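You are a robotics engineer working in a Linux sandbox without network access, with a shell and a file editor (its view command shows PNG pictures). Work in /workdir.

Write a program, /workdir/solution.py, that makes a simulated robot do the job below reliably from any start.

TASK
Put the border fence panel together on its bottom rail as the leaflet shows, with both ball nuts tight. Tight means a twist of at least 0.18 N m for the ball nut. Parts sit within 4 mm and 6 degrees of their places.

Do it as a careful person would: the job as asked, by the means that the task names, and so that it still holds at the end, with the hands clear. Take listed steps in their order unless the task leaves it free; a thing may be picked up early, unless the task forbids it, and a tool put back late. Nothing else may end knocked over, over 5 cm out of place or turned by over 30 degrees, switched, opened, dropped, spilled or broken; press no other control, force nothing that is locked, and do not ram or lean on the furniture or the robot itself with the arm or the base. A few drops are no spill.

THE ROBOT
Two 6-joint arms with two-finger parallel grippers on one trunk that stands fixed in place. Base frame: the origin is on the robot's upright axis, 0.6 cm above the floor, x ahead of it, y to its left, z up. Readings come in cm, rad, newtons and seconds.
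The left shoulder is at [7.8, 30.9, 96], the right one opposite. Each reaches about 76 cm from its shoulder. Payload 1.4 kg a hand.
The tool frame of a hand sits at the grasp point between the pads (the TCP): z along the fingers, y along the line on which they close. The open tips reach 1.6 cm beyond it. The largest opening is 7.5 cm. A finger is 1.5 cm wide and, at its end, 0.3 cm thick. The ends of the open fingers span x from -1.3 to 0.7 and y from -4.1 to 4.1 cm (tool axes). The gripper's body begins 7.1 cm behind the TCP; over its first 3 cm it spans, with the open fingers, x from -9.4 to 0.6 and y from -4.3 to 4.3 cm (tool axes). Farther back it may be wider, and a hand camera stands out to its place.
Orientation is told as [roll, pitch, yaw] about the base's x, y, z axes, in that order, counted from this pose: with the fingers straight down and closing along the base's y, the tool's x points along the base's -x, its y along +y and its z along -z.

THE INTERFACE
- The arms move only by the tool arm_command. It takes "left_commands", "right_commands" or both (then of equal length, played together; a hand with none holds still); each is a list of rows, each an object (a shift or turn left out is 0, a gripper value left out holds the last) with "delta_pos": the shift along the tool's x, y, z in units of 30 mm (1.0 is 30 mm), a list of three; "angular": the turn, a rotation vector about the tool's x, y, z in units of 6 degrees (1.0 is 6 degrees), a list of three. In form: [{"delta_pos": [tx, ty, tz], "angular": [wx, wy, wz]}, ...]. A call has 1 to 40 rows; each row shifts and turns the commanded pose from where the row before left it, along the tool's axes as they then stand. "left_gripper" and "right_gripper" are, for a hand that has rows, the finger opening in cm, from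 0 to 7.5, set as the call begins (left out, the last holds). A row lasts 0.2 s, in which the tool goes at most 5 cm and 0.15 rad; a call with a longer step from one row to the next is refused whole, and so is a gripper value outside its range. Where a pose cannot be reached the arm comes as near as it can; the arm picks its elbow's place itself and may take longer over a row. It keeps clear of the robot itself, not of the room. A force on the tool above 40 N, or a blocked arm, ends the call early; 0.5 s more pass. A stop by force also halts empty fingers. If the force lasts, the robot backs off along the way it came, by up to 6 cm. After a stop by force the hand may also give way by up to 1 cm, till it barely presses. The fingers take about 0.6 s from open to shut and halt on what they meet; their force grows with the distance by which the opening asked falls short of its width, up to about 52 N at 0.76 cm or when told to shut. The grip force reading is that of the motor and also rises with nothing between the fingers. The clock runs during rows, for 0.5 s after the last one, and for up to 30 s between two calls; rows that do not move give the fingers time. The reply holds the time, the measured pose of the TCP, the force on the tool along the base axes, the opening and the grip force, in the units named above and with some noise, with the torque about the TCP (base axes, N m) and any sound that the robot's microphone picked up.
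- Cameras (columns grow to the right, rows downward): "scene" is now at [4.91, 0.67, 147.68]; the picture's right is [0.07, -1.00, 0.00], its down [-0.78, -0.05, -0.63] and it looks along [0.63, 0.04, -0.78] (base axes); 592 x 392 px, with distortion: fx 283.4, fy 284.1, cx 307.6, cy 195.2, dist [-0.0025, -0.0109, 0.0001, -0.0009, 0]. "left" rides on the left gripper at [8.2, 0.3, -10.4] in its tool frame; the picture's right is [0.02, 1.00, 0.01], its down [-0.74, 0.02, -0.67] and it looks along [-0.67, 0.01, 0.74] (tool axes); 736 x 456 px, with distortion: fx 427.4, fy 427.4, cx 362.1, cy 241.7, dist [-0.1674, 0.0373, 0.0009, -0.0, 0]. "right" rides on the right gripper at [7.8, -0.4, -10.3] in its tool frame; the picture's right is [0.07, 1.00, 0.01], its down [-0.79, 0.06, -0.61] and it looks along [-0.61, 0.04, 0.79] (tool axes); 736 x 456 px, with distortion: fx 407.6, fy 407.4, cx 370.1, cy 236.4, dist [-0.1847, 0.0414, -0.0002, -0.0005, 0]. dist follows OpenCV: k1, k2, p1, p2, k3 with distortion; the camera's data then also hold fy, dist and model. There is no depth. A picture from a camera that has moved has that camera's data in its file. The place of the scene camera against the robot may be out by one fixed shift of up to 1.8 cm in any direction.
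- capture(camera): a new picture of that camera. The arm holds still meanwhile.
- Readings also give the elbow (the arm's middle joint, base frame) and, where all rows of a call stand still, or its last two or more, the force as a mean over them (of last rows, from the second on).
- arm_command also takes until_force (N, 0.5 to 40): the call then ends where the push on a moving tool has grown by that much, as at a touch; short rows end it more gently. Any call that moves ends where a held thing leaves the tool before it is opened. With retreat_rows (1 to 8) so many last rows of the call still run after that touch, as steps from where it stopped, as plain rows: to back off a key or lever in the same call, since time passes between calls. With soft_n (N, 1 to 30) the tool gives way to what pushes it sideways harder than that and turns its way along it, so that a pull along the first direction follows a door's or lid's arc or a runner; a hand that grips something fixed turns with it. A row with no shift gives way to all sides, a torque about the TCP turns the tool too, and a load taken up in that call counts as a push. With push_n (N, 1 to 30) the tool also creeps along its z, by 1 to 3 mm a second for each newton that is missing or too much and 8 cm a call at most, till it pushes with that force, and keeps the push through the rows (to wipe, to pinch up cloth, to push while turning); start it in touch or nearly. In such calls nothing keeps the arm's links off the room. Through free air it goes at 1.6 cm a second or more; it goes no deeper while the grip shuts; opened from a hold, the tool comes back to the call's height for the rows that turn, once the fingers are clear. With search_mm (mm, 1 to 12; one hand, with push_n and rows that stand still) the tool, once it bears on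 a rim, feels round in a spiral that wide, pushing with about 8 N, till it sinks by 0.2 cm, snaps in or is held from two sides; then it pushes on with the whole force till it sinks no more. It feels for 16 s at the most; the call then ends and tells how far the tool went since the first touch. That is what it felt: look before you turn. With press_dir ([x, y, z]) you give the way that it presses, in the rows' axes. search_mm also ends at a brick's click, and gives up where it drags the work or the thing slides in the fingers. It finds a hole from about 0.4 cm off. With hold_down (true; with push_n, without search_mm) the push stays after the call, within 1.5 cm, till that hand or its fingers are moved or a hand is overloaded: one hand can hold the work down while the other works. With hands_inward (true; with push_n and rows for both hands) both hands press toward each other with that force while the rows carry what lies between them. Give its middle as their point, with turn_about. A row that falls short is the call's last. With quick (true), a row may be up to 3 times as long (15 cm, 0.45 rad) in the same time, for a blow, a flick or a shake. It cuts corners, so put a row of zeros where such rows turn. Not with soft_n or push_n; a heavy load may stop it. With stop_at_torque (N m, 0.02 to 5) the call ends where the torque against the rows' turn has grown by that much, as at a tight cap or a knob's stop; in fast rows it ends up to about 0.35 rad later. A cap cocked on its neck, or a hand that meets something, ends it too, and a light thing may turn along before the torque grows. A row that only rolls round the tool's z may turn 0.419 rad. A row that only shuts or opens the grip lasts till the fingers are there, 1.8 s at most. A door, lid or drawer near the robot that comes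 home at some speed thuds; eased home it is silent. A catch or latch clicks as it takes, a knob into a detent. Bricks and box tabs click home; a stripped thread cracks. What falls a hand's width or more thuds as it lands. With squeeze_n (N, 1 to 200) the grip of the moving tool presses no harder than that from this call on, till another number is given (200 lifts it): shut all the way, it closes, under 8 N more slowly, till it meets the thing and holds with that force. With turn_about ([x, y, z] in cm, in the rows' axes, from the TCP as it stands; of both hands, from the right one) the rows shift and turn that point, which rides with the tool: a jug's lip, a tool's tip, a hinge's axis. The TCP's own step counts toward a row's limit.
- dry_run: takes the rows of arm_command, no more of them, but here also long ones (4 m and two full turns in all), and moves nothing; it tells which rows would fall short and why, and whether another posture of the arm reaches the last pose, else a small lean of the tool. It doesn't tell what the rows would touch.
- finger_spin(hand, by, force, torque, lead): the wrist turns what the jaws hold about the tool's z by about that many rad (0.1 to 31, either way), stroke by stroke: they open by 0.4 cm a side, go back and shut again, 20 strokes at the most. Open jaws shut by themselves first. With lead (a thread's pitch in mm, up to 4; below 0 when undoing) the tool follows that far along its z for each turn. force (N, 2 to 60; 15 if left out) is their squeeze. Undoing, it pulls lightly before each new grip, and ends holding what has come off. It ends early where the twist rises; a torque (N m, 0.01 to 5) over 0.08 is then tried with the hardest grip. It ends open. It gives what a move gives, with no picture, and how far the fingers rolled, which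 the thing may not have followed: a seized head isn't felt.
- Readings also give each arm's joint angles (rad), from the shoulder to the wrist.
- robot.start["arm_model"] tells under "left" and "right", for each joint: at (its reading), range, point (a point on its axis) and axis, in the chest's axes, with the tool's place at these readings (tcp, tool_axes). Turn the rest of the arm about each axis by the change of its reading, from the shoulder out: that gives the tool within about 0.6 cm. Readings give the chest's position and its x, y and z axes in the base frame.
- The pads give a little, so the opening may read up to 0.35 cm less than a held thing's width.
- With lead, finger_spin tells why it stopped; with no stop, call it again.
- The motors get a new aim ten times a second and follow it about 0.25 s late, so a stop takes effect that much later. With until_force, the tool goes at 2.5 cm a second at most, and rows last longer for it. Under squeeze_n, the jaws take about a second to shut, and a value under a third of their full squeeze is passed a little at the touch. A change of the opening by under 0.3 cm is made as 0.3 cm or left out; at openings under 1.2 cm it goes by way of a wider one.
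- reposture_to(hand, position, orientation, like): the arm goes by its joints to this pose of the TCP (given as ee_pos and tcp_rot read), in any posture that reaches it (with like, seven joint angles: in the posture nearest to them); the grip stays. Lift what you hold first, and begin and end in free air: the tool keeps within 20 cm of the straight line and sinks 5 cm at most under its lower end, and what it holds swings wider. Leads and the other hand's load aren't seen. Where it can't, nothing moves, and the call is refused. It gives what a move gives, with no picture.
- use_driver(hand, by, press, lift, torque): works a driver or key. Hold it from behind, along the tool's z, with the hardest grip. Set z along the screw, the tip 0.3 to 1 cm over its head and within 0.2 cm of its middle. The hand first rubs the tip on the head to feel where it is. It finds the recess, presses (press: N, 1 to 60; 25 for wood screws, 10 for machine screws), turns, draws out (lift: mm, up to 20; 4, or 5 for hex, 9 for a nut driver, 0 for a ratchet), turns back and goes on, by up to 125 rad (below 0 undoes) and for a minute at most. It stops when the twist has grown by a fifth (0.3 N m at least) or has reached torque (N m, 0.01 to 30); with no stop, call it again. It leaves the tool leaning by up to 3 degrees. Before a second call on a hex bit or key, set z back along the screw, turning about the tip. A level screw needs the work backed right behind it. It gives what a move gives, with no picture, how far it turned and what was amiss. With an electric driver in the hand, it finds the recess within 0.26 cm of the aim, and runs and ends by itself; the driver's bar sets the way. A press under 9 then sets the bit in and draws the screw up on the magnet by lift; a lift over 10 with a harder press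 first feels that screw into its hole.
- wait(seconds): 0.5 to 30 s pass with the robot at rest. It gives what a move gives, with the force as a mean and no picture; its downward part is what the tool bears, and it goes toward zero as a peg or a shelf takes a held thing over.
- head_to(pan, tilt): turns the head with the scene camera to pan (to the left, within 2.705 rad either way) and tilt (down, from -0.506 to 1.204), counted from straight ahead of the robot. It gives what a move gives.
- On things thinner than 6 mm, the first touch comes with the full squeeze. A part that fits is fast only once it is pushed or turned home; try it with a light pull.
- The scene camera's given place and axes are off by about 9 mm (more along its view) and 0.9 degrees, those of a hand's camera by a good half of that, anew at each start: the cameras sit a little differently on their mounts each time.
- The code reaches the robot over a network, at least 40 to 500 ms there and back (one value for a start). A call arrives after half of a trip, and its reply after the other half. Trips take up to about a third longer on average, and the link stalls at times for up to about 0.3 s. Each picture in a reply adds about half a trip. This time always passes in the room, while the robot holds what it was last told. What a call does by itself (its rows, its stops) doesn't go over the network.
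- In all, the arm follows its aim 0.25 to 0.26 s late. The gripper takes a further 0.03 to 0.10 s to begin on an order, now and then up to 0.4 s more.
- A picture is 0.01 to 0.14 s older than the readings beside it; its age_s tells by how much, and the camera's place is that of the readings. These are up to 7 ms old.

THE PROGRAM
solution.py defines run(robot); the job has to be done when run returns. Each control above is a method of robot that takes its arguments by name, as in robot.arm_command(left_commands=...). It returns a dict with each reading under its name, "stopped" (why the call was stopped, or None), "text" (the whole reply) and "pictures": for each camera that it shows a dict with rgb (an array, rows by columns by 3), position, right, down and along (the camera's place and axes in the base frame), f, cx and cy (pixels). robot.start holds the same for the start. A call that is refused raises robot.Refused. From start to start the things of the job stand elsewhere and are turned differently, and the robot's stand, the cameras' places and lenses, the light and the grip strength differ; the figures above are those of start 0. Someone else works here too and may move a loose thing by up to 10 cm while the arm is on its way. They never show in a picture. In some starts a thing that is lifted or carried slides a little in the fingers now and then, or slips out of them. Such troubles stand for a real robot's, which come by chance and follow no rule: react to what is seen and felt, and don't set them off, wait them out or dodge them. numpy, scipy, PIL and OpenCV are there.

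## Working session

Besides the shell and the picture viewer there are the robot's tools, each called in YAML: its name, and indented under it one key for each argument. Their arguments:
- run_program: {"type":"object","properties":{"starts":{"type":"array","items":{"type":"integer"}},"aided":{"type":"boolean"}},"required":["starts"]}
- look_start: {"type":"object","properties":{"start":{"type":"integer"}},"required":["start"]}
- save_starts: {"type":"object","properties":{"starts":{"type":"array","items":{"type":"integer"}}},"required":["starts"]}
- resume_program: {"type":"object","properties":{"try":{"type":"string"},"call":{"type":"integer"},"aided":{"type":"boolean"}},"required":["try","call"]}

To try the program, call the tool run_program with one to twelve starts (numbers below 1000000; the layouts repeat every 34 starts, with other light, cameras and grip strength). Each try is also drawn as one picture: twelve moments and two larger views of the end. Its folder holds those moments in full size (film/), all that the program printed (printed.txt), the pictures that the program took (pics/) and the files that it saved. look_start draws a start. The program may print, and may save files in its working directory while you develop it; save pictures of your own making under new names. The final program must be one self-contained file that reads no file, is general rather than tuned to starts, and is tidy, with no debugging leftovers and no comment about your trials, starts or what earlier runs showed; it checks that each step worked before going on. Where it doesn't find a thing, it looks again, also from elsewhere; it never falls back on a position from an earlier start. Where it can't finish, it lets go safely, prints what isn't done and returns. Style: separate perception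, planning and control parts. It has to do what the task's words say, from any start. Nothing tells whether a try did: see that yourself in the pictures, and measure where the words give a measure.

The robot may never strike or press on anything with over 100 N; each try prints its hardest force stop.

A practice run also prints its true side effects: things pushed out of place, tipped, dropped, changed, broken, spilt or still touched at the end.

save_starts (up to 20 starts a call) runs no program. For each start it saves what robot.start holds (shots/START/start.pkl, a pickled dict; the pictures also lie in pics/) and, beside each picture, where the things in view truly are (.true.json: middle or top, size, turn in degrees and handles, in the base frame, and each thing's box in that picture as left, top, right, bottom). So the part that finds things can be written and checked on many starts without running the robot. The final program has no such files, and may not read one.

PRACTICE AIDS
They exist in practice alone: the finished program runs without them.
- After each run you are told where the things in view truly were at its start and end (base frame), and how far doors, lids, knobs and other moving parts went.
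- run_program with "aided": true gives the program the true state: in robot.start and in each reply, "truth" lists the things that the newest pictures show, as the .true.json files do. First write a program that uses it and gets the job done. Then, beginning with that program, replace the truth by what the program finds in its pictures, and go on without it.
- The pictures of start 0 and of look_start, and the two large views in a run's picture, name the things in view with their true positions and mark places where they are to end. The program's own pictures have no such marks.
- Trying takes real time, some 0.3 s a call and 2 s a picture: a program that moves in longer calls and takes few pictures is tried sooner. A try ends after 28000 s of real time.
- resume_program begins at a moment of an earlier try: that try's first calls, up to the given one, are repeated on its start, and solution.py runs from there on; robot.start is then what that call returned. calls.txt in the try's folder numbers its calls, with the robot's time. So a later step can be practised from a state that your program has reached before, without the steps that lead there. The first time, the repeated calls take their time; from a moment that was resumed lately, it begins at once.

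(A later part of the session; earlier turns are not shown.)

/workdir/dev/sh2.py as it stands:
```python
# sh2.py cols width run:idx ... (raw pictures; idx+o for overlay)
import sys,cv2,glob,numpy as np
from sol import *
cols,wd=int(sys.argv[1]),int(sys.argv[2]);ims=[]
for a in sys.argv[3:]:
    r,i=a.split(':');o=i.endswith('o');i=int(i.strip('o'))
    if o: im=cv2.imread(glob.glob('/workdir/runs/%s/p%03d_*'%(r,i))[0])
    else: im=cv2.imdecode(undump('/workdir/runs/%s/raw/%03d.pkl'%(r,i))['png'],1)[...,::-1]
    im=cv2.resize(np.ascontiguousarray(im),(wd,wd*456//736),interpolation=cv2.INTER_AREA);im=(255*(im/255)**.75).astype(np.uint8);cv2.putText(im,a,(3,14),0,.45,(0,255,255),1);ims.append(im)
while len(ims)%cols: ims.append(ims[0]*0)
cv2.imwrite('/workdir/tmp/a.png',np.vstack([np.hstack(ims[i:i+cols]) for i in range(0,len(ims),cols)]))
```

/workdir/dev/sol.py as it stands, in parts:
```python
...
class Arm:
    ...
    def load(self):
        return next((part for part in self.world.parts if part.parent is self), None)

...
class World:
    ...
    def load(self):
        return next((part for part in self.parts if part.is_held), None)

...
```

View /workdir/tmp/a.png

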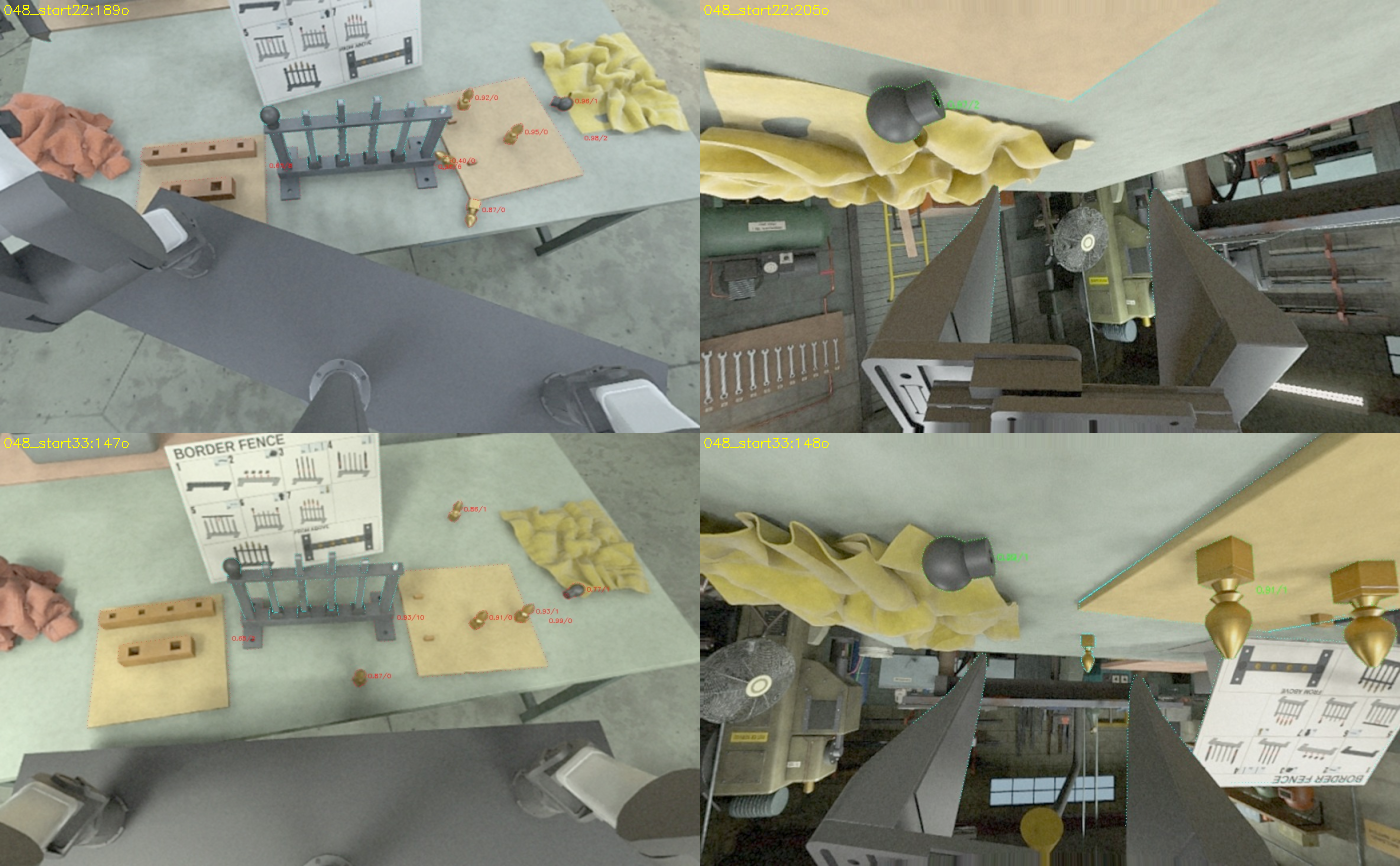

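```bash
cd /workdir/dev; grep -n "clutter" src/*.py; sed -n '/def trace_clutter/,/^    def [a-z_]*(self/p' src/40_finder.py | head -5; cat src/40_finder.py | sed -n 1,400p
```

```text
src/30_belief.py:285:        self.members, self.parts, self.clutter, self.hunches = [], [], [], []
src/40_finder.py:60:                   for low, high in world.clutter] + ROBOT_BODY.solids[:1]
src/40_finder.py:336:            self.find_clutter()
src/40_finder.py:361:    def find_clutter(self):
src/40_finder.py:370:                self.world.clutter.append((np.r_[x - 1.2, run[0] - 0.5, 0], np.r_[x + 1.2, run[-1] + 0.5, 6]))
src/50_plan.py:31:        boxes += [(world.table.pose, *box, 0.5) for box in world.clutter]


# =============================================================================
# Perception: finding things whose places are not known
# =============================================================================

CLOSE_VIEW = 42.0
LOOK_ALIKES = ((POST,), (PLAIN, TWISTED), (TOP_RAIL,), (FINIAL,), (SHOE, NUT))


def bench_grid(world, step, low=(14, -85), high=(95, 85)):
    """Points on the bench and its boards, as far as an arm can reach and a little more."""
    xs, ys = np.meshgrid(*(np.arange(first, last, step) for first, last in zip(low, high)))
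    points = np.c_[xs.ravel(), ys.ravel(), np.zeros(xs.size)]
    points = points[np.hypot(points[:, 0] - 6, np.abs(points[:, 1]) - 30) < 90]
    points[:, 2] = world.support(points)
    return points


@dataclass
class Guess:
    """Where a thing may be, with spreads in world axes about its middle, and what it stands in or on."""
    kind: Kind
    place: np.ndarray
    spread: tuple
    holder: Frame
    merit: float = 0.0


class Finder:
    """Searches one picture: first by colour, then by edges, and last by fitting the outline.

    The unknown parts are those that this picture has not borne out; they are looked for anew.
    """

    def __init__(self, world, picture, camera, unknown=()):
        self.world, self.picture, self.camera, self.unknown = world, picture, camera, list(unknown)
        self.is_close, self.to_eye = camera is not world.head, inverse(camera.pose)
        self.pixel = 1.15 * (camera.pose[2, 3] - world.bench + 4) / picture.focal
        self.edges = picture.edge_maps((0, 0), picture.valid.shape[::-1])
        self.warmth, self.masks = self._colours()

    def pixels(self, points):
        return self.picture.project(apply(self.to_eye, points))

    def cells(self, points):
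        """Row and column of the points; those outside the picture fall on its rim."""
        pixels, (rows, columns) = self.pixels(points) + 0.5, self.picture.valid.shape
        return pixels[..., 1].clip(0, rows - 1).astype(int), pixels[..., 0].clip(0, columns - 1).astype(int)

    def window(self, width):
        return np.ones((int(width / self.pixel) | 1,) * 2, np.uint8)

    def uncovered(self, boards=False):
        """Which pixels show neither the robot nor a known thing."""
        world, eye, mask = self.world, self.camera.pose, self.picture.valid.astype(np.uint8)
        solids = [apply(part.pose, solid * part.size) for part in world.parts if part not in self.unknown
                  for solid in part.shape.solids[int(part.kind in (RACK, BOARD) and not boards):]]
        solids += [apply(world.table.pose, list(itertools.product(*zip(low + (0, 2, 1), high - (0, 2, 3)))))
                   for low, high in world.clutter] + ROBOT_BODY.solids[:1]
        for arm in world.arms.values():
            solids += [apply(arm.pose, solid) for solid in hand_shape(arm.opening).solids]
            if arm is not self.camera.parent:
                solids += [centre + ring(0, radius + 0.5, sides=12) @ eye[:3, :3].T
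                           for centre, radius in zip(*arm.spheres(arm.joints, arm.opening))]
        for solid in solids:
            if ((solid - eye[:3, 3]) @ eye[:3, 2]).min() > 1:
                cv2.fillConvexPoly(mask, cv2.convexHull(np.round(self.pixels(solid)).astype(np.int32)), 0)
        return cv2.erode(mask, np.ones((3, 3), np.uint8)) > 0

    def _colours(self):
        """How warm each pixel is and which material it may show, judged against the colour of the bench."""
        rgb = cv2.GaussianBlur(self.picture.rgb, (0, 0), 0.7)
        spots = bench_grid(self.world, 1.0, (28, -60), (80, 60))
        if self.world.front is not None:
            spots = spots[(self.world.inside_boards(spots) < 0) & (self.world.inside_bench(spots) > 0)]
        samples = rgb[self.cells(spots)][self.uncovered()[self.cells(spots)]]
        red, green, blue = samples.T
        samples = samples[(green > 55) & (red < 1.45 * blue)]
        shade = rgb / (np.median(samples, axis=0) if len(samples) > 20 else np.median(rgb)) + 0.03
        red, green, blue = np.moveaxis(shade, 2, 0)
        light, warmth = shade.mean(axis=2), (red - blue) / (red + blue)
        purple = cv2.GaussianBlur((red + blue - 2 * green) / (3 * light), (0, 0), 0.7)
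        darkness = light / cv2.morphologyEx(light, cv2.MORPH_CLOSE, self.window(9))
        glow = warmth - cv2.morphologyEx(warmth, cv2.MORPH_OPEN, self.window(5))
        iron = ((darkness < 0.75) & (warmth < 0.12)) | ((darkness < 0.5) & (warmth < 0.3))
        return warmth, {
            "iron": iron, "steel": iron | ((purple > 0.012) & (warmth < 0.15) & (light < 1.3)),
            "brass": (warmth > 0.3) & (glow > 0.07) & (purple < 0.05), "wood": warmth > 0.14,
            "paper": cv2.erode(darkness, self.window(8)) < 0.75,
            "bench": (np.abs(warmth) < 0.08) & (darkness > 0.6) & (light > 0.35)}

    def colour_shares(self, spots, offsets, mask, least):
        """Which spots have enough of these offsets on the mask: 1 is right, -1 wrong and 0 covered."""
        index, right, wrong = np.arange(len(spots)), np.zeros(len(spots)), np.zeros(len(spots))
        for some in np.split(offsets, (1, 4)):
            values = mask[self.cells(spots[index, None] + some)]
            right[index] += (values > 0).sum(axis=1)
            wrong[index] += (values < 0).sum(axis=1)
            index = index[wrong[index] <= 2 + right[index]]
        shares = right / (right + wrong + 1)
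        return np.where((right > 0.35 * len(offsets)) & (shares > least), shares, 0)

    def edge_merits(self, kind, turned, spots, edges):
        """How well the outline of a thing with these axes meets the picture's edges at each spot."""
        size, merits = self.world.size_of(kind), np.zeros(len(spots))
        tiles = np.floor(spots[:, :2] / (90 * self.pixel)) @ (1, 1000)
        for tile in np.unique(tiles):
            some = spots[tiles == tile]
            seen = self.to_eye @ shift(*some.mean(axis=0)) @ turned
            points, normals = OutlineFitter(self.picture, kind.shape, seen, size, np.eye(7), Screen()).outline(np.zeros(7))
            if len(points) > 15:
                few = np.searchsorted(np.cumsum(emphasis(normals)), np.linspace(0.01, 0.99, 50))
                ways = np.round(np.arctan2(normals[few, 1], normals[few, 0]) / np.pi * EDGE_DIRECTIONS).astype(int)
                cells = self.cells(some[:, None] + apply(turned, points[few] * size))
                merits[tiles == tile] = edges[(ways % EDGE_DIRECTIONS, *cells)].mean(axis=1)
        return merits

    def spots_for(self, kind, step):
        spots, eye = bench_grid(self.world, step), self.camera.pose[:3, 3]
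        if kind in LOOSE_KINDS:
            spots = spots[self.world.inside_bench(spots) > (2.5 if kind in BARS else -0.5)]
            for leaflet in self.world.of_kind(LEAFLET):
                along, back, _ = apply(inverse(leaflet.pose), spots).T
                spots = spots[(np.abs(along) > 19) | (back < 0)]
        else:
            spots[:, 2] = self.world.bench
            if kind is not BOTTOM_RAIL:
                spots = spots[norm(spots - self.world.rail.centre) < 48]
        return spots[norm(spots - eye) < CLOSE_VIEW + kind.shape.extent.max() / 2] if self.is_close else spots

    def guesses(self, kind, leaning, most):
        """The likeliest places for a thing of this kind that rests with this lean."""
        world, size = self.world, self.world.size_of(kind)
        rest = kind.resting(leaning, size)
        length = np.abs(rest[:2, :3] * kind.shape.extent).max()
        step = max(0.3, length / 45)
        turn_step = min(2 * step / length, 0.3 if self.is_close else 0.4)
        if kind.period > np.pi:
            yaws = heading(world.rail.pose) + np.arange(-0.6, 0.6, turn_step)
        else:
            yaws = np.arange(0, kind.period if np.sin(leaning) < 0.1 else 2 * np.pi, turn_step) - np.pi
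        mask = np.where(self.masks[kind.material], 1, -1).astype(np.int8) * self.uncovered(kind is BOARD)
        edges = np.array([cv2.dilate(each, self.window(1.3 * step)) for each in self.edges])
        is_propped = kind is TOP_RAIL or (kind in BARS and leaning > 0)
        spots = self.spots_for(kind, step) + 0.6 * UP * is_propped
        near_material = cv2.dilate((mask > 0).astype(np.uint8), self.window(1 + length / 10))
        spots = spots[near_material[self.cells(spots + apply(rest, kind.shape.centre * size))] > 0]
        found = [np.zeros((0, 5))]
        for yaw in yaws:
            turned = turn(Z, yaw) @ rest
            shares = self.colour_shares(spots, apply(turned, kind.shape.core * size), mask, 0.6)
            good = np.flatnonzero(shares)
            merits = self.edge_merits(kind, turned, spots[good], edges) + 0.3 * shares[good]
            found.append(np.c_[spots[good], np.full(len(good), yaw), merits])
        found, chosen = np.concatenate(found), []
        while len(found) and len(chosen) < most and found[:, 4].max() > 0.45:
            best = found[found[:, 4].argmax()]
            chosen.append(best)
            is_crowded = sum(norm(each[:2] - best[:2]) < 2 for each in chosen) > self.is_close
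            is_alike = is_crowded | (np.abs(wrap(found[:, 3] - best[3], np.ptp(yaws) + turn_step)) < 1.5 * turn_step)
            found = found[~((norm(found[:, :2] - best[:2]) < 2) & is_alike)]
        return [Guess(kind, shift(*each[:3]) @ turn(Z, each[3]) @ rest,
                      self.spread_at(kind, each[:3], step, turn_step, is_propped), world.table) for each in chosen]

    def spread_at(self, kind, spot, step, turn_step, is_propped):
        """Small things may lean on a board's edge, and long things that lie on whatever is under them."""
        height, tilt = 0.03, 0.003
        if is_propped:
            height, tilt = (0.6, 0.05) if kind is TOP_RAIL else (1.0, 0.12)
        elif kind is LEAFLET:
            tilt = 0.03
        elif kind in SMALL_KINDS:
            height, tilt = (0.35, 0.17) if abs(self.world.inside_boards(spot)) < 2 else (0.04, 0.015)
        return step, step, height, tilt, tilt, 0.6 * turn_step

    def over_edge(self, guess):
        """The same guess, but tipped over the edge of the nearest board."""
        world, eye, foot = self.world, self.camera.pose[:3, 3], guess.place[:3, 3]
        inward = unit(world.inside_boards(foot + np.eye(3)) - world.inside_boards(foot - np.eye(3)))
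        foot = eye + (foot - eye) * (world.bench + 0.55 - eye[Z]) / (foot - eye)[Z]
        place = shift(*foot) @ from_twist(np.r_[0, 0, 0, 0.42 * np.cross(inward, UP)]) @ pose(guess.place[:3, :3])
        return Guess(guess.kind, place, (0.35, 0.35, 0.1, 0.07, 0.07, 0.25), guess.holder)

    def hunch_guesses(self, kind):
        """Where a lost part may have stayed behind. What is let go of over its seat may hang above that."""
        height = {NUT: 0.6, FINIAL: 0.4, TOP_RAIL: 1.5, **dict.fromkeys(BARS, 1.0)}.get(kind, 0.05)
        spread = (0.4, 0.4, height, 0.03, 0.03, 0.5 / kind.shape.extent[0])
        return [Guess(kind, place, spread, self.world.rail) for lost, place in self.world.hunches if lost is kind]

    def rack_guesses(self, kind):
        holes = [(x, 0) for x in RACK_POSTS] if kind is POST else [(x, RACK_DEPTH) for x in RACK_PICKETS]
        return [Guess(kind, rack.pose @ shift(*self.world.size * np.r_[hole, RACK_FLOOR]),
                      (0.15, 0.15, 0.05, 0.006, 0.006, 0.01), rack) for rack in self.world.of_kind(RACK) for hole in holes]

    def all_guesses(self, kinds, fallen=False):
        """Guesses for things as they are laid out, or for bars that have fallen over."""
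        for kind in kinds:
            may_lie = kind not in BARS and (self.is_close or kind is not SHOE)
            for leaning in kind.leans if fallen else (0, *kind.leans * may_lie):
                for guess in self.guesses(kind, leaning, 2 + 2 * kind.count):
                    yield guess
                    if kind is SHOE and not leaning and abs(self.world.inside_boards(guess.place[:3, 3])) < 2:
                        yield self.over_edge(guess)
            if not fallen:
                yield from self.hunch_guesses(kind) + (self.rack_guesses(kind) if kind in BARS else [])

    def share_in_view(self, part):
        return self.world.share_in_view(self.picture, self.camera.pose, self.camera.parent, part, self.unknown)

    def share_on_material(self, part, mask=True):
        points = apply(part.pose, part.shape.core * self.world.size)
        return (self.masks[part.kind.material] & mask)[self.cells(points)].mean()

    def is_gone(self, part, mask=True):
        """Whether the picture clearly shows that nothing of the kind is where the part should be."""
        is_near = not self.is_close or norm(part.centre - self.camera.pose[:3, 3]) < CLOSE_VIEW
        return is_near and self.share_in_view(part) > 0.8 and self.share_on_material(part, mask) < 0.15

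    def block_flaw(self, part, fit):
        """What a rack's fit loses in merit if its blocks do not look redder than its board."""
        if part.kind is not RACK:
            return 0
        rows = [(0, RACK_TOP), (RACK_DEPTH, RACK_TOP), (-6, BOARD_THICKNESS), (-9, BOARD_THICKNESS)]
        points = np.array([(x, y, z) for y, z in rows for x in np.linspace(-6.5, 6.5, 20)])
        red, green, _ = self.picture.rgb[self.cells(apply(part.pose @ from_twist(fit.change), points * part.size))].T
        blocks, board = np.percentile(((red - green) / (red + green + 1)).reshape(2, -1), 70, axis=1)
        return np.clip(0.3 - 5 * (blocks - board), 0, 0.3)

    def has_room(self, guess, centre, others):
        """Whether a thing with this middle keeps out of the other parts, and out of the rack's blocks."""
        for rack in self.world.of_kind(RACK):
            spot, boxes = apply(inverse(rack.pose), centre)[:2] / rack.size, rack.shape.boxes[1:, :, :2]
            if guess.holder is not rack and ((boxes[:, 0] < spot) & (spot < boxes[:, 1])).all(axis=1).any():
                return False
        return all(norm((centre - other.centre)[:2]) > 0.42 * (guess.kind.width + other.kind.width) for other in others)

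    def try_out(self, guess, least=np.inf):
        """Fits a guess and notes its merit. With enough of it, the thing joins the world."""
        world, kind = self.world, guess.kind
        others = [other for other in world.of_kind(*[kind] if guess.holder is world.rail else LOOSE_KINDS)
                  if other not in self.unknown and not other.is_held]
        part = Part(world, kind, guess.place, guess.holder)
        part.loosen(guess.spread, shift(*part.centre))
        share = self.share_in_view(part)
        fit = world.match(self.picture, self.camera, part) if share > (0.5 if self.is_close else 0.3) else None
        guess.merit = 0
        if fit and fit.shown > 0.4:
            centre = apply(part.pose @ from_twist(fit.change), part.shape.centre * world.size)
            if kind in FIXTURES or self.has_room(guess, centre, others):
                is_fallen = lean(guess.place) > 0.5 and not (kind is NUT and 1 < lean(guess.place) < QUARTER)
                oddness = 2 * is_fallen + (kind in BARS and guess.holder is world.table) + (guess.holder is world.rail)
                guess.merit = fit.merit - 0.2 * (1 - fit.shown) - 0.06 * oddness - self.block_flaw(part, fit)
        if guess.merit < least:
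            return world.forget(part)
        if guess.holder is world.table:
            part.loosen((8, 8, 0, 0, 0, 0.3 * (kind in FIXTURES)), shift(*part.centre))
        if self.is_close or kind is TOP_RAIL:
            part.note_sighting(self.camera)
        if part.certainty and kind not in (LEAFLET, BOARD):
            return world.accept(fit)
        return world.tie(part, self.camera, fit)

    def lacks(self, kinds):
        """From afar, look-alikes are only told apart by their number, and one too many is kept in mind."""
        known = [part for part in self.world.of_kind(*kinds) if part not in self.unknown]
        spare = SHOE in kinds and not self.is_close and self.world.missing(*kinds) > 0
        return len(known) < sum(kind.count for kind in kinds) + spare

    def find(self, kinds, guesses, least):
        """Adopts the best of the guesses, as long as the kit lacks things of these kinds."""
        guesses = list(guesses) if self.lacks(kinds) else []
        for guess in guesses:
            self.try_out(guess)
        for guess in sorted(guesses, key=lambda each: -each.merit):
            if guess.merit > least and self.lacks([guess.kind] if self.is_close else kinds):
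                self.try_out(guess, least)
        self.to_eye = inverse(self.camera.pose)

    def find_front(self):
        """The bench's front edge, which runs close before the boards, as a frame with x along it and y onto the bench."""
        yaws, gaps = (each.ravel() for each in np.meshgrid(np.arange(-0.6, 0.6, 0.01), np.arange(12, 40, 0.3)))
        frames = self.world.rail.pose @ turn(Z, yaws) @ shift(y=-gaps)
        oddness = 0.004 * gaps
        for board in self.world.of_kind(RACK, BOARD):
            corners = apply(board.pose, board.shape.solids[0] * board.size)
            margins = ((corners - frames[:, None, :3, 3]) * frames[:, None, :3, Y]).sum(axis=2).min(axis=1)
            oddness += 0.05 * np.maximum(np.abs(margins - 5.5) - 5, 0)
        along, inward, _, middle = np.moveaxis(frames[:, None, :3], -1, 0)
        line = middle + along * np.linspace(-62, 62, 50)[:, None]
        run = self.pixels(line[:, 30]) - self.pixels(line[:, 20])
        ways = np.round(np.arctan2(run[:, 0], -run[:, 1]) / np.pi * EDGE_DIRECTIONS).astype(int) % EDGE_DIRECTIONS
        on_bench = sum(self.masks["bench"][self.cells(line + depth * inward)] for depth in (1, 2.5, 4.5)) / 3
        shown = self.uncovered()[self.cells(line)]
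        contrast = norm(self.picture.rgb[self.cells(line + inward)] - self.picture.rgb[self.cells(line - inward)])
        merits = self.edges[(ways[:, None], *self.cells(line))] * on_bench ** 2 * contrast / (contrast + 15)
        return frames[np.argmax((merits * shown).sum(axis=1) / (shown.sum(axis=1) + 8) - oddness)]

    def _trace_side(self, board, frame, side, slack, shown):
        """How far the board reaches toward one side of a frame, and how clearly its edge shows there."""
        size, (low, high) = self.world.size, board.shape.boxes[0, :, :2]
        reach, ahead, _, behind = np.roll(np.r_[high, -low], -side) * size
        frame = frame @ turn(Z, side * QUARTER)
        height = BOARD_THICKNESS * size * (apply(inverse(frame), self.camera.pose[:3, 3])[0] < reach)
        outs = np.arange(reach - slack, reach + slack, 0.08)
        points = apply(frame, shift(outs[:, None], np.linspace(1.5 - behind, ahead - 1.5, 30), height)[..., :3, 3])
        inner, outer, beyond = (self.picture.sample(self.pixels(points + out * frame[:3, 0]), self.warmth)
                                for out in (-1.5 * self.pixel, 1.5 * self.pixel, 4.0))
        usable = shown[self.cells(points)]
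        steps = (inner - np.abs(outer)).clip(0, 0.4) * (outer < 0.6 * inner) * np.where(beyond < 0.6 * inner, 1, 0.4)
        steps = (steps * usable).sum(axis=1) / (usable.sum(axis=1) + 6)
        return (outs[steps.argmax()] if steps.max() > 0.07 else reach) / size, steps.max()

    def trace_boards(self, slack):
        """Finds the edges of the boards, whose sizes vary, within this distance of where they are thought to be."""
        shown = self.uncovered()
        for board in self.world.of_kind(RACK, BOARD):
            yaws = np.arange(-0.2, 0.2, 0.01) if board.kind is BOARD and not self.is_close else [0.0]
            sides = np.array([[self._trace_side(board, board.pose @ turn(Z, yaw), side, slack, shown)
                               for side in range(4)] for yaw in yaws])
            best = sides[..., 1].sum(axis=1).argmax()
            board.correct([0, 0, 0, 0, 0, yaws[best]])
            if board.kind is RACK:
                sides[best, ::2, 0] = RACK.shape.extent[0] / 2
            board.shape = board_shape(sides[best, :, 0], board.kind is RACK)

    def find_fixtures(self):
        world = self.world
        for kind in FIXTURES:
            if world.missing(kind) and (world.rail or kind is BOTTOM_RAIL):
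                self.find([kind], self.guesses(kind, 0, 4), 0.2 if kind is LEAFLET else 0.3)
            world.rail = next(iter(world.of_kind(BOTTOM_RAIL)), None)
        if world.front is None and not world.missing(*FIXTURES):
            self.trace_boards(7)
            world.front = self.find_front()
            self.find_clutter()

    def joint_merit(self):
        """How well the unknown parts fit where they are thought to be."""
        fits = [(part, self.world.match(self.picture, self.camera, part)) for part in self.unknown]
        return np.mean([fit.merit - self.block_flaw(part, fit) if fit and fit.shown > 0.3 else 0.3 for part, fit in fits])

    def find_again(self, fixture):
        """Looks round a fixture for a place where it fits clearly better with all that is on it, and notes it there."""
        world, start, kept = self.world, fixture.local, self.world.covariance.copy()
        best, least = start, max(0.6, self.joint_merit() + 0.15)
        fixture.upset(0.8)
        for guess in self.guesses(fixture.kind, 0, 5):
            offset = (guess.place - world.table.pose @ start)[:2, 3]
            fixture.local = shift(*offset) @ start @ turn(Z, wrap(heading(guess.place) - heading(start), np.pi))
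            merit = self.joint_merit() if norm(offset) < 13 else 0
            if merit > least:
                least, best = merit, fixture.local
        fixture.local = best
        fit = best is not start and world.match(self.picture, self.camera, fixture)
        world.covariance = kept
        if fit:
            fixture.upset(4)
            world.accept(fit)

    def find_clutter(self):
        """Notes the cloths, which are all that is large, warm in colour and not a board."""
        cloth = (self.masks["wood"] & self.uncovered(boards=True)).astype(np.uint8)
        cloth = cv2.morphologyEx(cv2.morphologyEx(cloth, cv2.MORPH_CLOSE, self.window(1.5)), cv2.MORPH_OPEN, self.window(5))
        spots = bench_grid(self.world, 2.5)
        spots = spots[(cloth[self.cells(spots + 2 * UP)] > 0) & (np.abs(spots[:, 1]) > 15)]
        for x in np.unique(spots[:, 0]):
            ys = np.sort(spots[spots[:, 0] == x, 1])
            for run in np.split(ys, np.flatnonzero(np.diff(ys) > 3) + 1):
                self.world.clutter.append((np.r_[x - 1.2, run[0] - 0.5, 0], np.r_[x + 1.2, run[-1] + 0.5, 6]))

    def find_parts(self):
        """Finds what the kit lacks, and drops the suspects that this explains or refutes."""
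        world, least = self.world, 0.62 if self.is_close else 0.5
        for part in world.suspects if not self.is_close else []:
            world.forget(part)
        for kinds in LOOK_ALIKES:
            if kinds[0] in BARS:
                self.find(kinds, (guess for kind in kinds for guess in self.rack_guesses(kind)), least + 0.06)
        for kinds in LOOK_ALIKES:
            self.find(kinds, self.all_guesses(kinds), least)
            standing = [part for part in world.of_kind(*kinds) if lean(part.pose) < 0.5]
            if kinds[0] in BARS and len(standing) < sum(kind.count for kind in kinds):
                self.find(kinds, self.all_guesses(kinds, fallen=True), least)
        unexplained = self.uncovered()
        for part in self.unknown:
            heirs = [other for other in world.of_kind(*LOOSE_KINDS)
                     if other not in self.unknown and norm(other.centre - part.centre) < 2.5]
            for heir in heirs:
                heir.setbacks = part.setbacks
            if heirs or self.is_gone(part, unexplained):
                world.forget(part)
        world.hunches = [hunch for hunch in world.hunches if world.missing(hunch[0])]
        for part in world.unsure:
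            kinds = next(kinds for kinds in LOOK_ALIKES if part.kind in kinds)
            if not world.missing(*([part.kind] if part.certainty else kinds)):
                world.forget(part)
```

```bash
cd /workdir/dev; export OMP_NUM_THREADS=1; ./R 048_start33 214 232 | cut -c1-170; ./J 048_start33 217 225 | cut -c1-220
```

```text
[214 507] PUT picket shoe (8.4, np.float64(0.14)) no truth
[214 507] pic 53 left d0.04/0.27 bo:0.98/1 sh:0.88/3 pu:0.95/13 sh:0.97/2 sh:0.93/0 sh:0.93/2
[215 507] MOVE SHOVE ball nut right [ 53.29 -51.78  75.11] cost 9.9 hold [-1.5  -1.81 -1.14] tilt 90 open 0.0 [ 45.47 -57.98  74.73]
[218 520]    settle 0 0.80 [-0.18 -0.05 -0.02] -> [-0.18 -0.05 -0.02] F [-6.61 -0.5   0.81]
[218 520] pic 55 right d0.11/0.21 nu:0.97/3
[220 524]    settle 1 0.95 [-0.17  0.04 -0.23] -> [-0.07  0.   -0.09] F [1.8 0.4 0.2]
[225 537] SETBACK the ball nut did not come along
[225 537] pic 56 right d0.14/0.21 fi:0.93/3 nu:0.80/1 nu:0.97/4
[232 565] MOVE plain picket left [46.13 40.56 84.31] cost 0.0 hold [ 0.   -0.29 13.98] tilt 46 open 2.8 -8.4
[232 565] pic 59 right d0.17/0.21 fi:0.91/2 nu:1.00/2 nu:0.96/9
217 r 0.0 -0.108 1.129 -0.588 0.836 -0.560 -0.873 | 4 4 15 -17 -12 -10 | F -7 -0 1
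219 r 0.0 -0.146 1.203 -0.575 0.715 -0.558 -0.918 | -2 15 2 -1 12 -8 | F 0 1 1
220 r 0.0 -0.145 1.203 -0.569 0.712 -0.558 -0.918 | -4 10 4 0 8 -5 | F 2 0 0
221 r 0.0 -0.348 0.879 0.131 0.201 -0.463 -1.164 | -18 -4 8 12 -12 -4 | F 5 0 -0
222 r 0.0 -0.339 0.892 0.089 0.255 -0.509 -1.140 | 8 10 -9 14 -10 10 | F -7 1 2
223 r 0.0 -0.298 0.781 0.113 0.363 -0.522 -1.098 | 3 -15 1 14 -7 8 | F 3 -1 -2
224 r 0.0 -0.298 0.781 0.113 0.363 -0.522 -1.098 | 4 -13 2 12 -8 7 | F 2 -1 -1
```

```bash
cd /workdir/dev; export OMP_NUM_THREADS=1; python3 sh2.py 2 700 048_start33:54 048_start33:55 048_start33:56 048_start33:59; python3 - <<'E'
import json,glob
names=set()
for f in glob.glob('/workdir/shots/*/pics/*.true.json'):
    d=json.load(open(f)); d=d if isinstance(d,list) else d.get('things',d)
    for t in d: names.add(t['name'])
print(names)
E
```

```text
{'plain picket', 'bud finial', 'bottom rail', 'end post', 'ball nut', 'punched top rail', 'twisted picket', 'picket shoe'}
```

View /workdir/tmp/a.png

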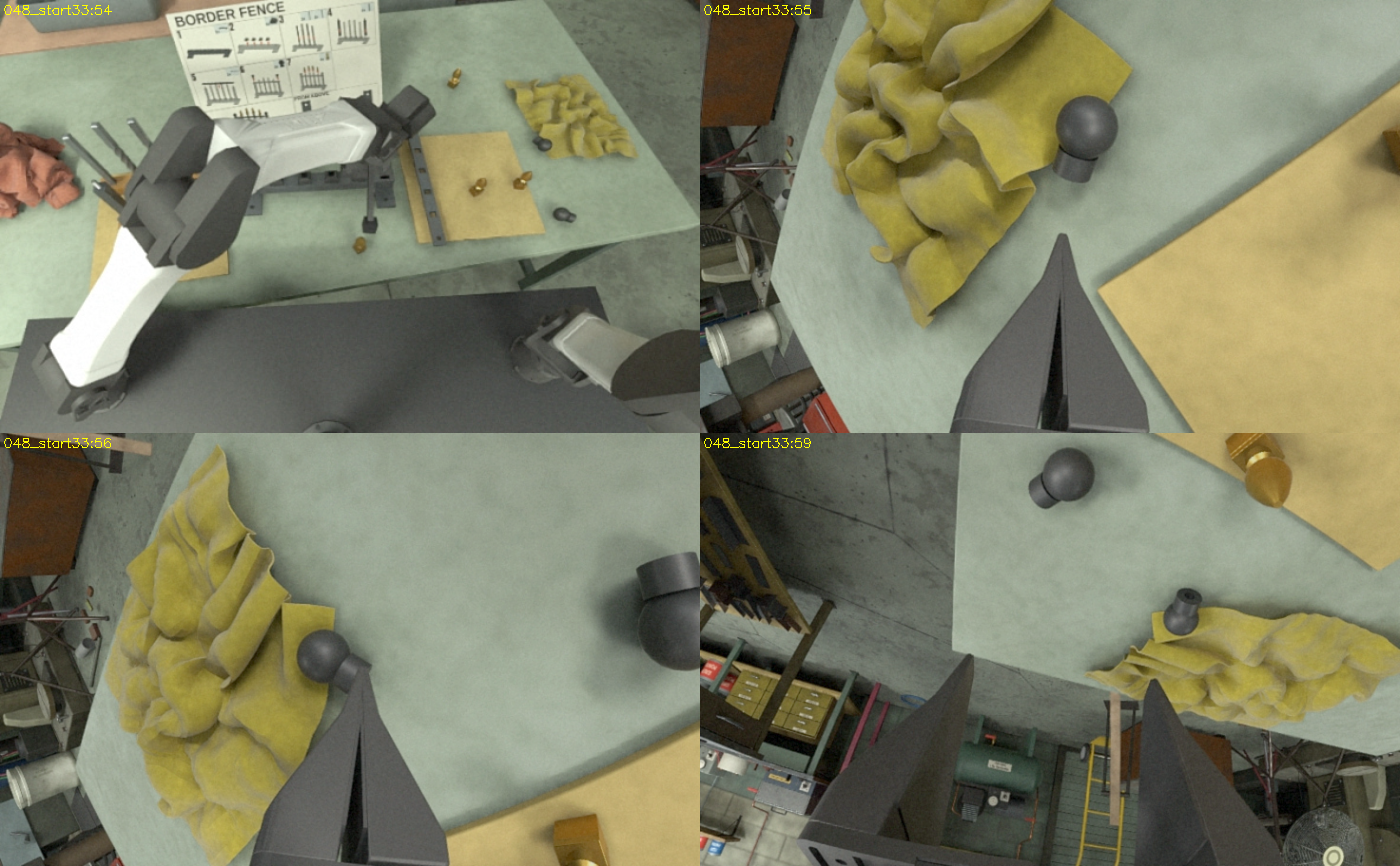

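```bash
cd /workdir/dev; export OMP_NUM_THREADS=1; ./R 048_start31 570 612 "CHECKPOINT" | cut -c1-170; ./J 048_start31 598 612 | cut -c1-220
```

```text
[572 1126] pic 130 right d0.03/0.17 fi:0.97/2 fi:0.89/0 nu:0.83/6 fi:0.93/1
[575 1132] MOVE ball nut left [35.15 13.8  75.48] cost 2.8 hold [-0.4   0.    2.77] tilt 94 open 5.0 -14.0
[575 1132] pic 131 right d0.06/0.17 bo:0.99/1 po:0.85/10 fi:0.99/1 fi:0.99/1 fi:0.99/0 fi:0.93/2
[578 1139] pic 132 left d0.09/0.14 bo:0.97/6 nu:0.94/2 ba:0.92/5 po:0.94/5 pl:0.88/1 sh:0.85/1 sh:0.79/1
[579 1140]    settle 1 0.57 [-0.24 -0.09  0.11] -> [ 0.05 -0.06  0.13] F [ 3.4 -1.2 -2.1]
[583 1145]    settle 3 0.91 [0.12 0.09 0.09] -> [-0.03  0.05 -0.07] F [ 1.6 -1.1 -1.2]
[588 1149] pic 133 left d0.10/0.11 bo:0.95/5 nu:0.86/3 ba:0.92/2 po:0.95/6 pl:0.84/0 sh:0.82/0
[588 1149] MOVE ball nut left [35.04 13.72 78.95] cost 1.8 hold [-0.5   0.02  2.83] tilt 95 open 4.4 -14.0
[593 1164] doubt 0.08924340057896593 no truth
[593 1164] pic 134 left d0.13/0.14 po:0.80/3 nu:0.79/3 !pu:0.74/33 pl:0.82/18 tw:0.99/48
[597 1168]    settle 4 0.84 [-0.23  0.28 -0.33] -> [ 0.03 -0.03  0.1 ] F [ 1.8 -0.5 -4. ]
[600 1171]    depth [ 0.05  0.   -0.39] [-0.39 16.51  4.52 -2.08 -0.27 -9.5 ]
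[600 1171] pic 135 left d0.11/0.10 po:0.79/1 nu:0.76/4 pu:0.82/17 pl:0.87/5 tw:0.99/2
[604 1180] SETBACK the left arm cannot reach that far
[605 1180] SETBACK the left arm finds no way
[605 1180] pic 136 scene  !bo:0.91/8 !ba:0.87/1 !bo:0.92/4 !fi:0.88/0 !fi:0.81/1 !fi:0.84/1 !nu:0.75/1 !fi:0.85/1
[606 1180] SETBACK the left arm finds no way
[606 1180] pic 137 scene  !bo:0.91/7 !ba:0.85/1 !bo:0.97/17 !fi:0.88/0 !fi:0.81/1 !fi:0.85/1 !nu:0.79/1 !fi:0.85/1
[607 1180] SETBACK the left arm finds no way
[607 1180] pic 138 scene  !bo:0.91/7 !ba:0.88/1 !bo:0.93/5 !fi:0.89/0 !fi:0.84/1 !fi:0.84/1 !nu:0.78/1 !fi:0.85/1
[608 1180] SETBACK the left arm finds no way
[608 1180] pic 139 scene  !bo:0.90/6 !ba:0.87/1 !bo:0.97/17 !fi:0.88/0 !fi:0.80/1 !fi:0.82/1 !nu:0.75/1 !fi:0.85/1
[609 1180] SETBACK the left arm finds no way
[609 1180] pic 140 scene  !bo:0.90/6 !ba:0.87/1 !bo:0.97/16 !fi:0.89/0 !fi:0.80/1 !fi:0.85/1 !nu:0.75/1 !fi:0.85/1
[610 1180] SETBACK the left arm finds no way
[610 1180] pic 141 scene  !bo:0.90/6 !ba:0.85/1 !bo:0.97/17 !fi:0.89/0 !fi:0.78/1 !fi:0.84/1 !nu:0.75/1 !fi:0.85/1
[611 1180] pic 142 scene  !bo:0.91/6 !ba:0.85/1 !bo:0.97/16 !fi:0.89/0 !fi:0.81/1 !fi:0.83/1 !nu:0.79/1 !fi:0.86/1
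598 l 3.16 -0.399 0.328 1.063 -1.445 0.684 0.038 | 0 11 -2 -36 -3 -10 | F -2 -0 4
599 l 3.16 -0.398 0.328 1.063 -1.445 0.682 0.038 | 0 11 -3 -36 -1 -10 | F -1 -1 2
601 r 7.49 -0.895 -0.450 0.145 1.107 -0.000 0.005 | -7 -6 -3 -1 -8 2 | F 1 0 -4
602 l 3.16 0.243 0.474 0.841 -1.459 -1.138 -0.230 | 7 21 -6 -24 -21 -15 | F -2 -2 5
603 l 3.16 0.243 0.475 0.839 -1.461 -1.135 -0.230 | 0 -1 2 2 -3 0 | F -0 0 -0
604 l 4.37 0.243 0.475 0.839 -1.461 -1.135 -0.232 | 0 -1 2 2 -3 2 | F 0 -0 -1
612 l 4.37 0.906 -0.449 0.161 1.093 -0.007 -0.002 | -4 -8 -19 16 13 8 | F 0 -1 -2
```

```bash
cd /workdir/dev; export OMP_NUM_THREADS=1; grep -E "MOVE|SETBACK|PUT|!!" ../runs/048_start23/log.txt | awk -F'[][ ]' '$2>425' | cut -c1-190 | head -48
```

```text
[426 805] MOVE ball nut right [ 13.63 -53.37  75.89] cost 0.4 hold [-0.16 -0.09  3.16] tilt 27 open 5.0 -14.0
[444 844] SETBACK the ball nut does not sit in the fingers as it should
[445 844] MOVE ball nut right [ 13.28 -52.65  75.8 ] cost 0.7 hold [0.14 0.13 3.15] tilt 28 open 5.0 -14.0
[460 865] MOVE ball nut right [ 12.88 -52.39  79.48] cost 0.0 hold [0.22 0.16 3.15] tilt 31 open 4.3 -14.0
[486 911] PUT ball nut (-14.0, np.float64(1.16)) no truth
[538 1072] MOVE ball nut right [ 19.53 -40.48  76.39] cost 5.3 hold [-0.48  0.33  2.41] tilt 104 open 4.3 [ 52.55 -53.15  75.03]
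[549 1098] SETBACK the fingers do not get round the ball nut
[550 1098] MOVE ball nut right [ 19.52 -40.48  76.39] cost 6.8 hold [-0.32  0.39  2.68] tilt 104 open 4.3 [ 24.13 -51.45  75.98]
[555 1114] !! arm_command None right hand out of reach, approached as far as the arm can: row 6 (row 6: the arm would meet the robot's body; short by 0.5 cm and 0.0 rad)
[556 1115] !! arm_command None right hand out of reach, approached as far as the arm can: row 1 (row 1: the arm would meet the robot's body; short by 0.9 cm and 0.017 rad)
[557 1116] !! arm_command None right hand out of reach, approached as far as the arm can: row 1 (row 1: the arm would meet the robot's body; short by 1.0 cm and 0.017 rad)
[558 1117] !! arm_command None right hand out of reach, approached as far as the arm can: row 1 (row 1: the arm would meet the robot's body; short by 1.2 cm and 0.035 rad)
[559 1118] !! arm_command None right hand out of reach, approached as far as the arm can: row 1 (row 1: the arm would meet the robot's body; short by 1.3 cm and 0.035 rad)
[560 1118] !! arm_command None right hand out of reach, approached as far as the arm can: row 1 (row 1: the arm would meet the robot's body; short by 1.4 cm and 0.035 rad)
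[561 1120] SETBACK the fingers do not get round the ball nut
[562 1120] MOVE ball nut right [ 19.68 -39.88  76.37] cost 4.2 hold [-0.36  0.12  2.68] tilt 107 open 5.0 [ 55.53 -45.13  75.03]
[566 1134] !! arm_command None right hand out of reach, approached as far as the arm can: row 8 (row 8: the arm would meet the robot's body; short by 0.5 cm and 0.0 rad)
[567 1135] !! arm_command None right hand out of reach, approached as far as the arm can: row 1 (row 1: the arm would meet the robot's body; short by 0.6 cm and 0.0 rad)
[568 1136] !! arm_command None right hand out of reach, approached as far as the arm can: row 1 (row 1: the arm would meet the robot's body; short by 0.7 cm and 0.0 rad)
[569 1136] !! arm_command None right hand out of reach, approached as far as the arm can: row 1 (row 1: the arm would meet the robot's body; short by 0.8 cm and 0.017 rad)
[570 1138] !! arm_command None right hand out of reach, approached as far as the arm can: row 1 (row 1: the arm would meet the robot's body; short by 0.9 cm and 0.017 rad)
[571 1140] SETBACK the fingers do not get round the ball nut
[572 1140] MOVE ball nut right [ 19.68 -39.87  76.36] cost 6.9 hold [-0.53  0.13  2.88] tilt 107 open 4.3 [21.91 -6.09 75.03]
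[577 1154] !! arm_command None right hand out of reach, approached as far as the arm can: row 6 (row 6: the arm would meet the robot's body; short by 0.4 cm and 0.0 rad)
[578 1154] !! arm_command None right hand out of reach, approached as far as the arm can: row 1 (row 1: the arm would meet the robot's body; short by 0.9 cm and 0.017 rad)
[579 1155] !! arm_command None right hand out of reach, approached as far as the arm can: row 1 (row 1: the arm would meet the robot's body; short by 1.0 cm and 0.017 rad)
[580 1156] !! arm_command None right hand out of reach, approached as far as the arm can: row 1 (row 1: the arm would meet the robot's body; short by 1.1 cm and 0.017 rad)
[581 1157] !! arm_command None right hand out of reach, approached as far as the arm can: row 1 (row 1: the arm would meet the robot's body; short by 1.2 cm and 0.035 rad)
[582 1158] !! arm_command None right hand out of reach, approached as far as the arm can: row 1 (row 1: the arm would meet the robot's body; short by 1.2 cm and 0.035 rad)
[583 1160] SETBACK the fingers do not get round the ball nut
[584 1160] MOVE ball nut right [ 19.68 -39.86  76.36] cost 26.5 hold [-0.64  0.3   2.89] tilt 110 open 4.3 [ 19.74 -53.18  75.98]
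[598 1184] MOVE ball nut right [ 19.75 -39.74  79.56] cost 23.0 hold [-1.01  0.13  2.78] tilt 112 open 4.4 [ 48.58 -47.84  75.03]
[610 1208] PUT ball nut None no truth
[611 1208] MOVE ball nut right [ 49.21 -50.09  75.39] cost 1.6 hold [-0.35 -0.03  3.  ] tilt 61 open 5.0 14.0
[624 1234] MOVE ball nut right [ 49.11 -50.1   78.97] cost 0.0 hold [-0.24 -0.06  3.14] tilt 62 open 4.4 14.0
[638 1262] PUT ball nut (14.0, np.float64(0.63)) no truth
[669 1352] !! arm_command None heard: thud
[780 1636] MOVE ball nut left [37.79  1.91 75.9 ] cost 0.0 hold [ 0.3  -0.1   3.05] tilt 52 open 5.0 -14.0
[791 1658] SETBACK the fingers do not get round the ball nut
[792 1658] MOVE ball nut right [37.38  2.02 75.87] cost 0.4 hold [0.31 0.01 3.05] tilt 52 open 5.0 -14.0
[817 1712] SETBACK the ball nut does not sit in the fingers as it should
[818 1712] MOVE ball nut right [37.6   2.25 75.64] cost 1.0 hold [ 0.28 -0.08  3.07] tilt 47 open 5.0 -14.0
[841 1761] SETBACK the ball nut does not sit in the fingers as it should
[842 1761] MOVE ball nut left [37.48  2.42 75.72] cost 0.4 hold [ 0.31 -0.07  3.04] tilt 53 open 5.0 -14.0
[866 1831] SETBACK the ball nut does not sit in the fingers as it should
[936 2092] MOVE ball nut left [37.28  2.32 75.95] cost 0.1 hold [ 0.31 -0.06  3.05] tilt 52 open 5.0 -14.0
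[946 2142] SETBACK the ball nut is not to be seen where it was
[1058 2597] MOVE ball nut left [37.52  2.45 75.96] cost 0.0 hold [ 0.31 -0.07  3.05] tilt 52 open 5.0 -14.0
```

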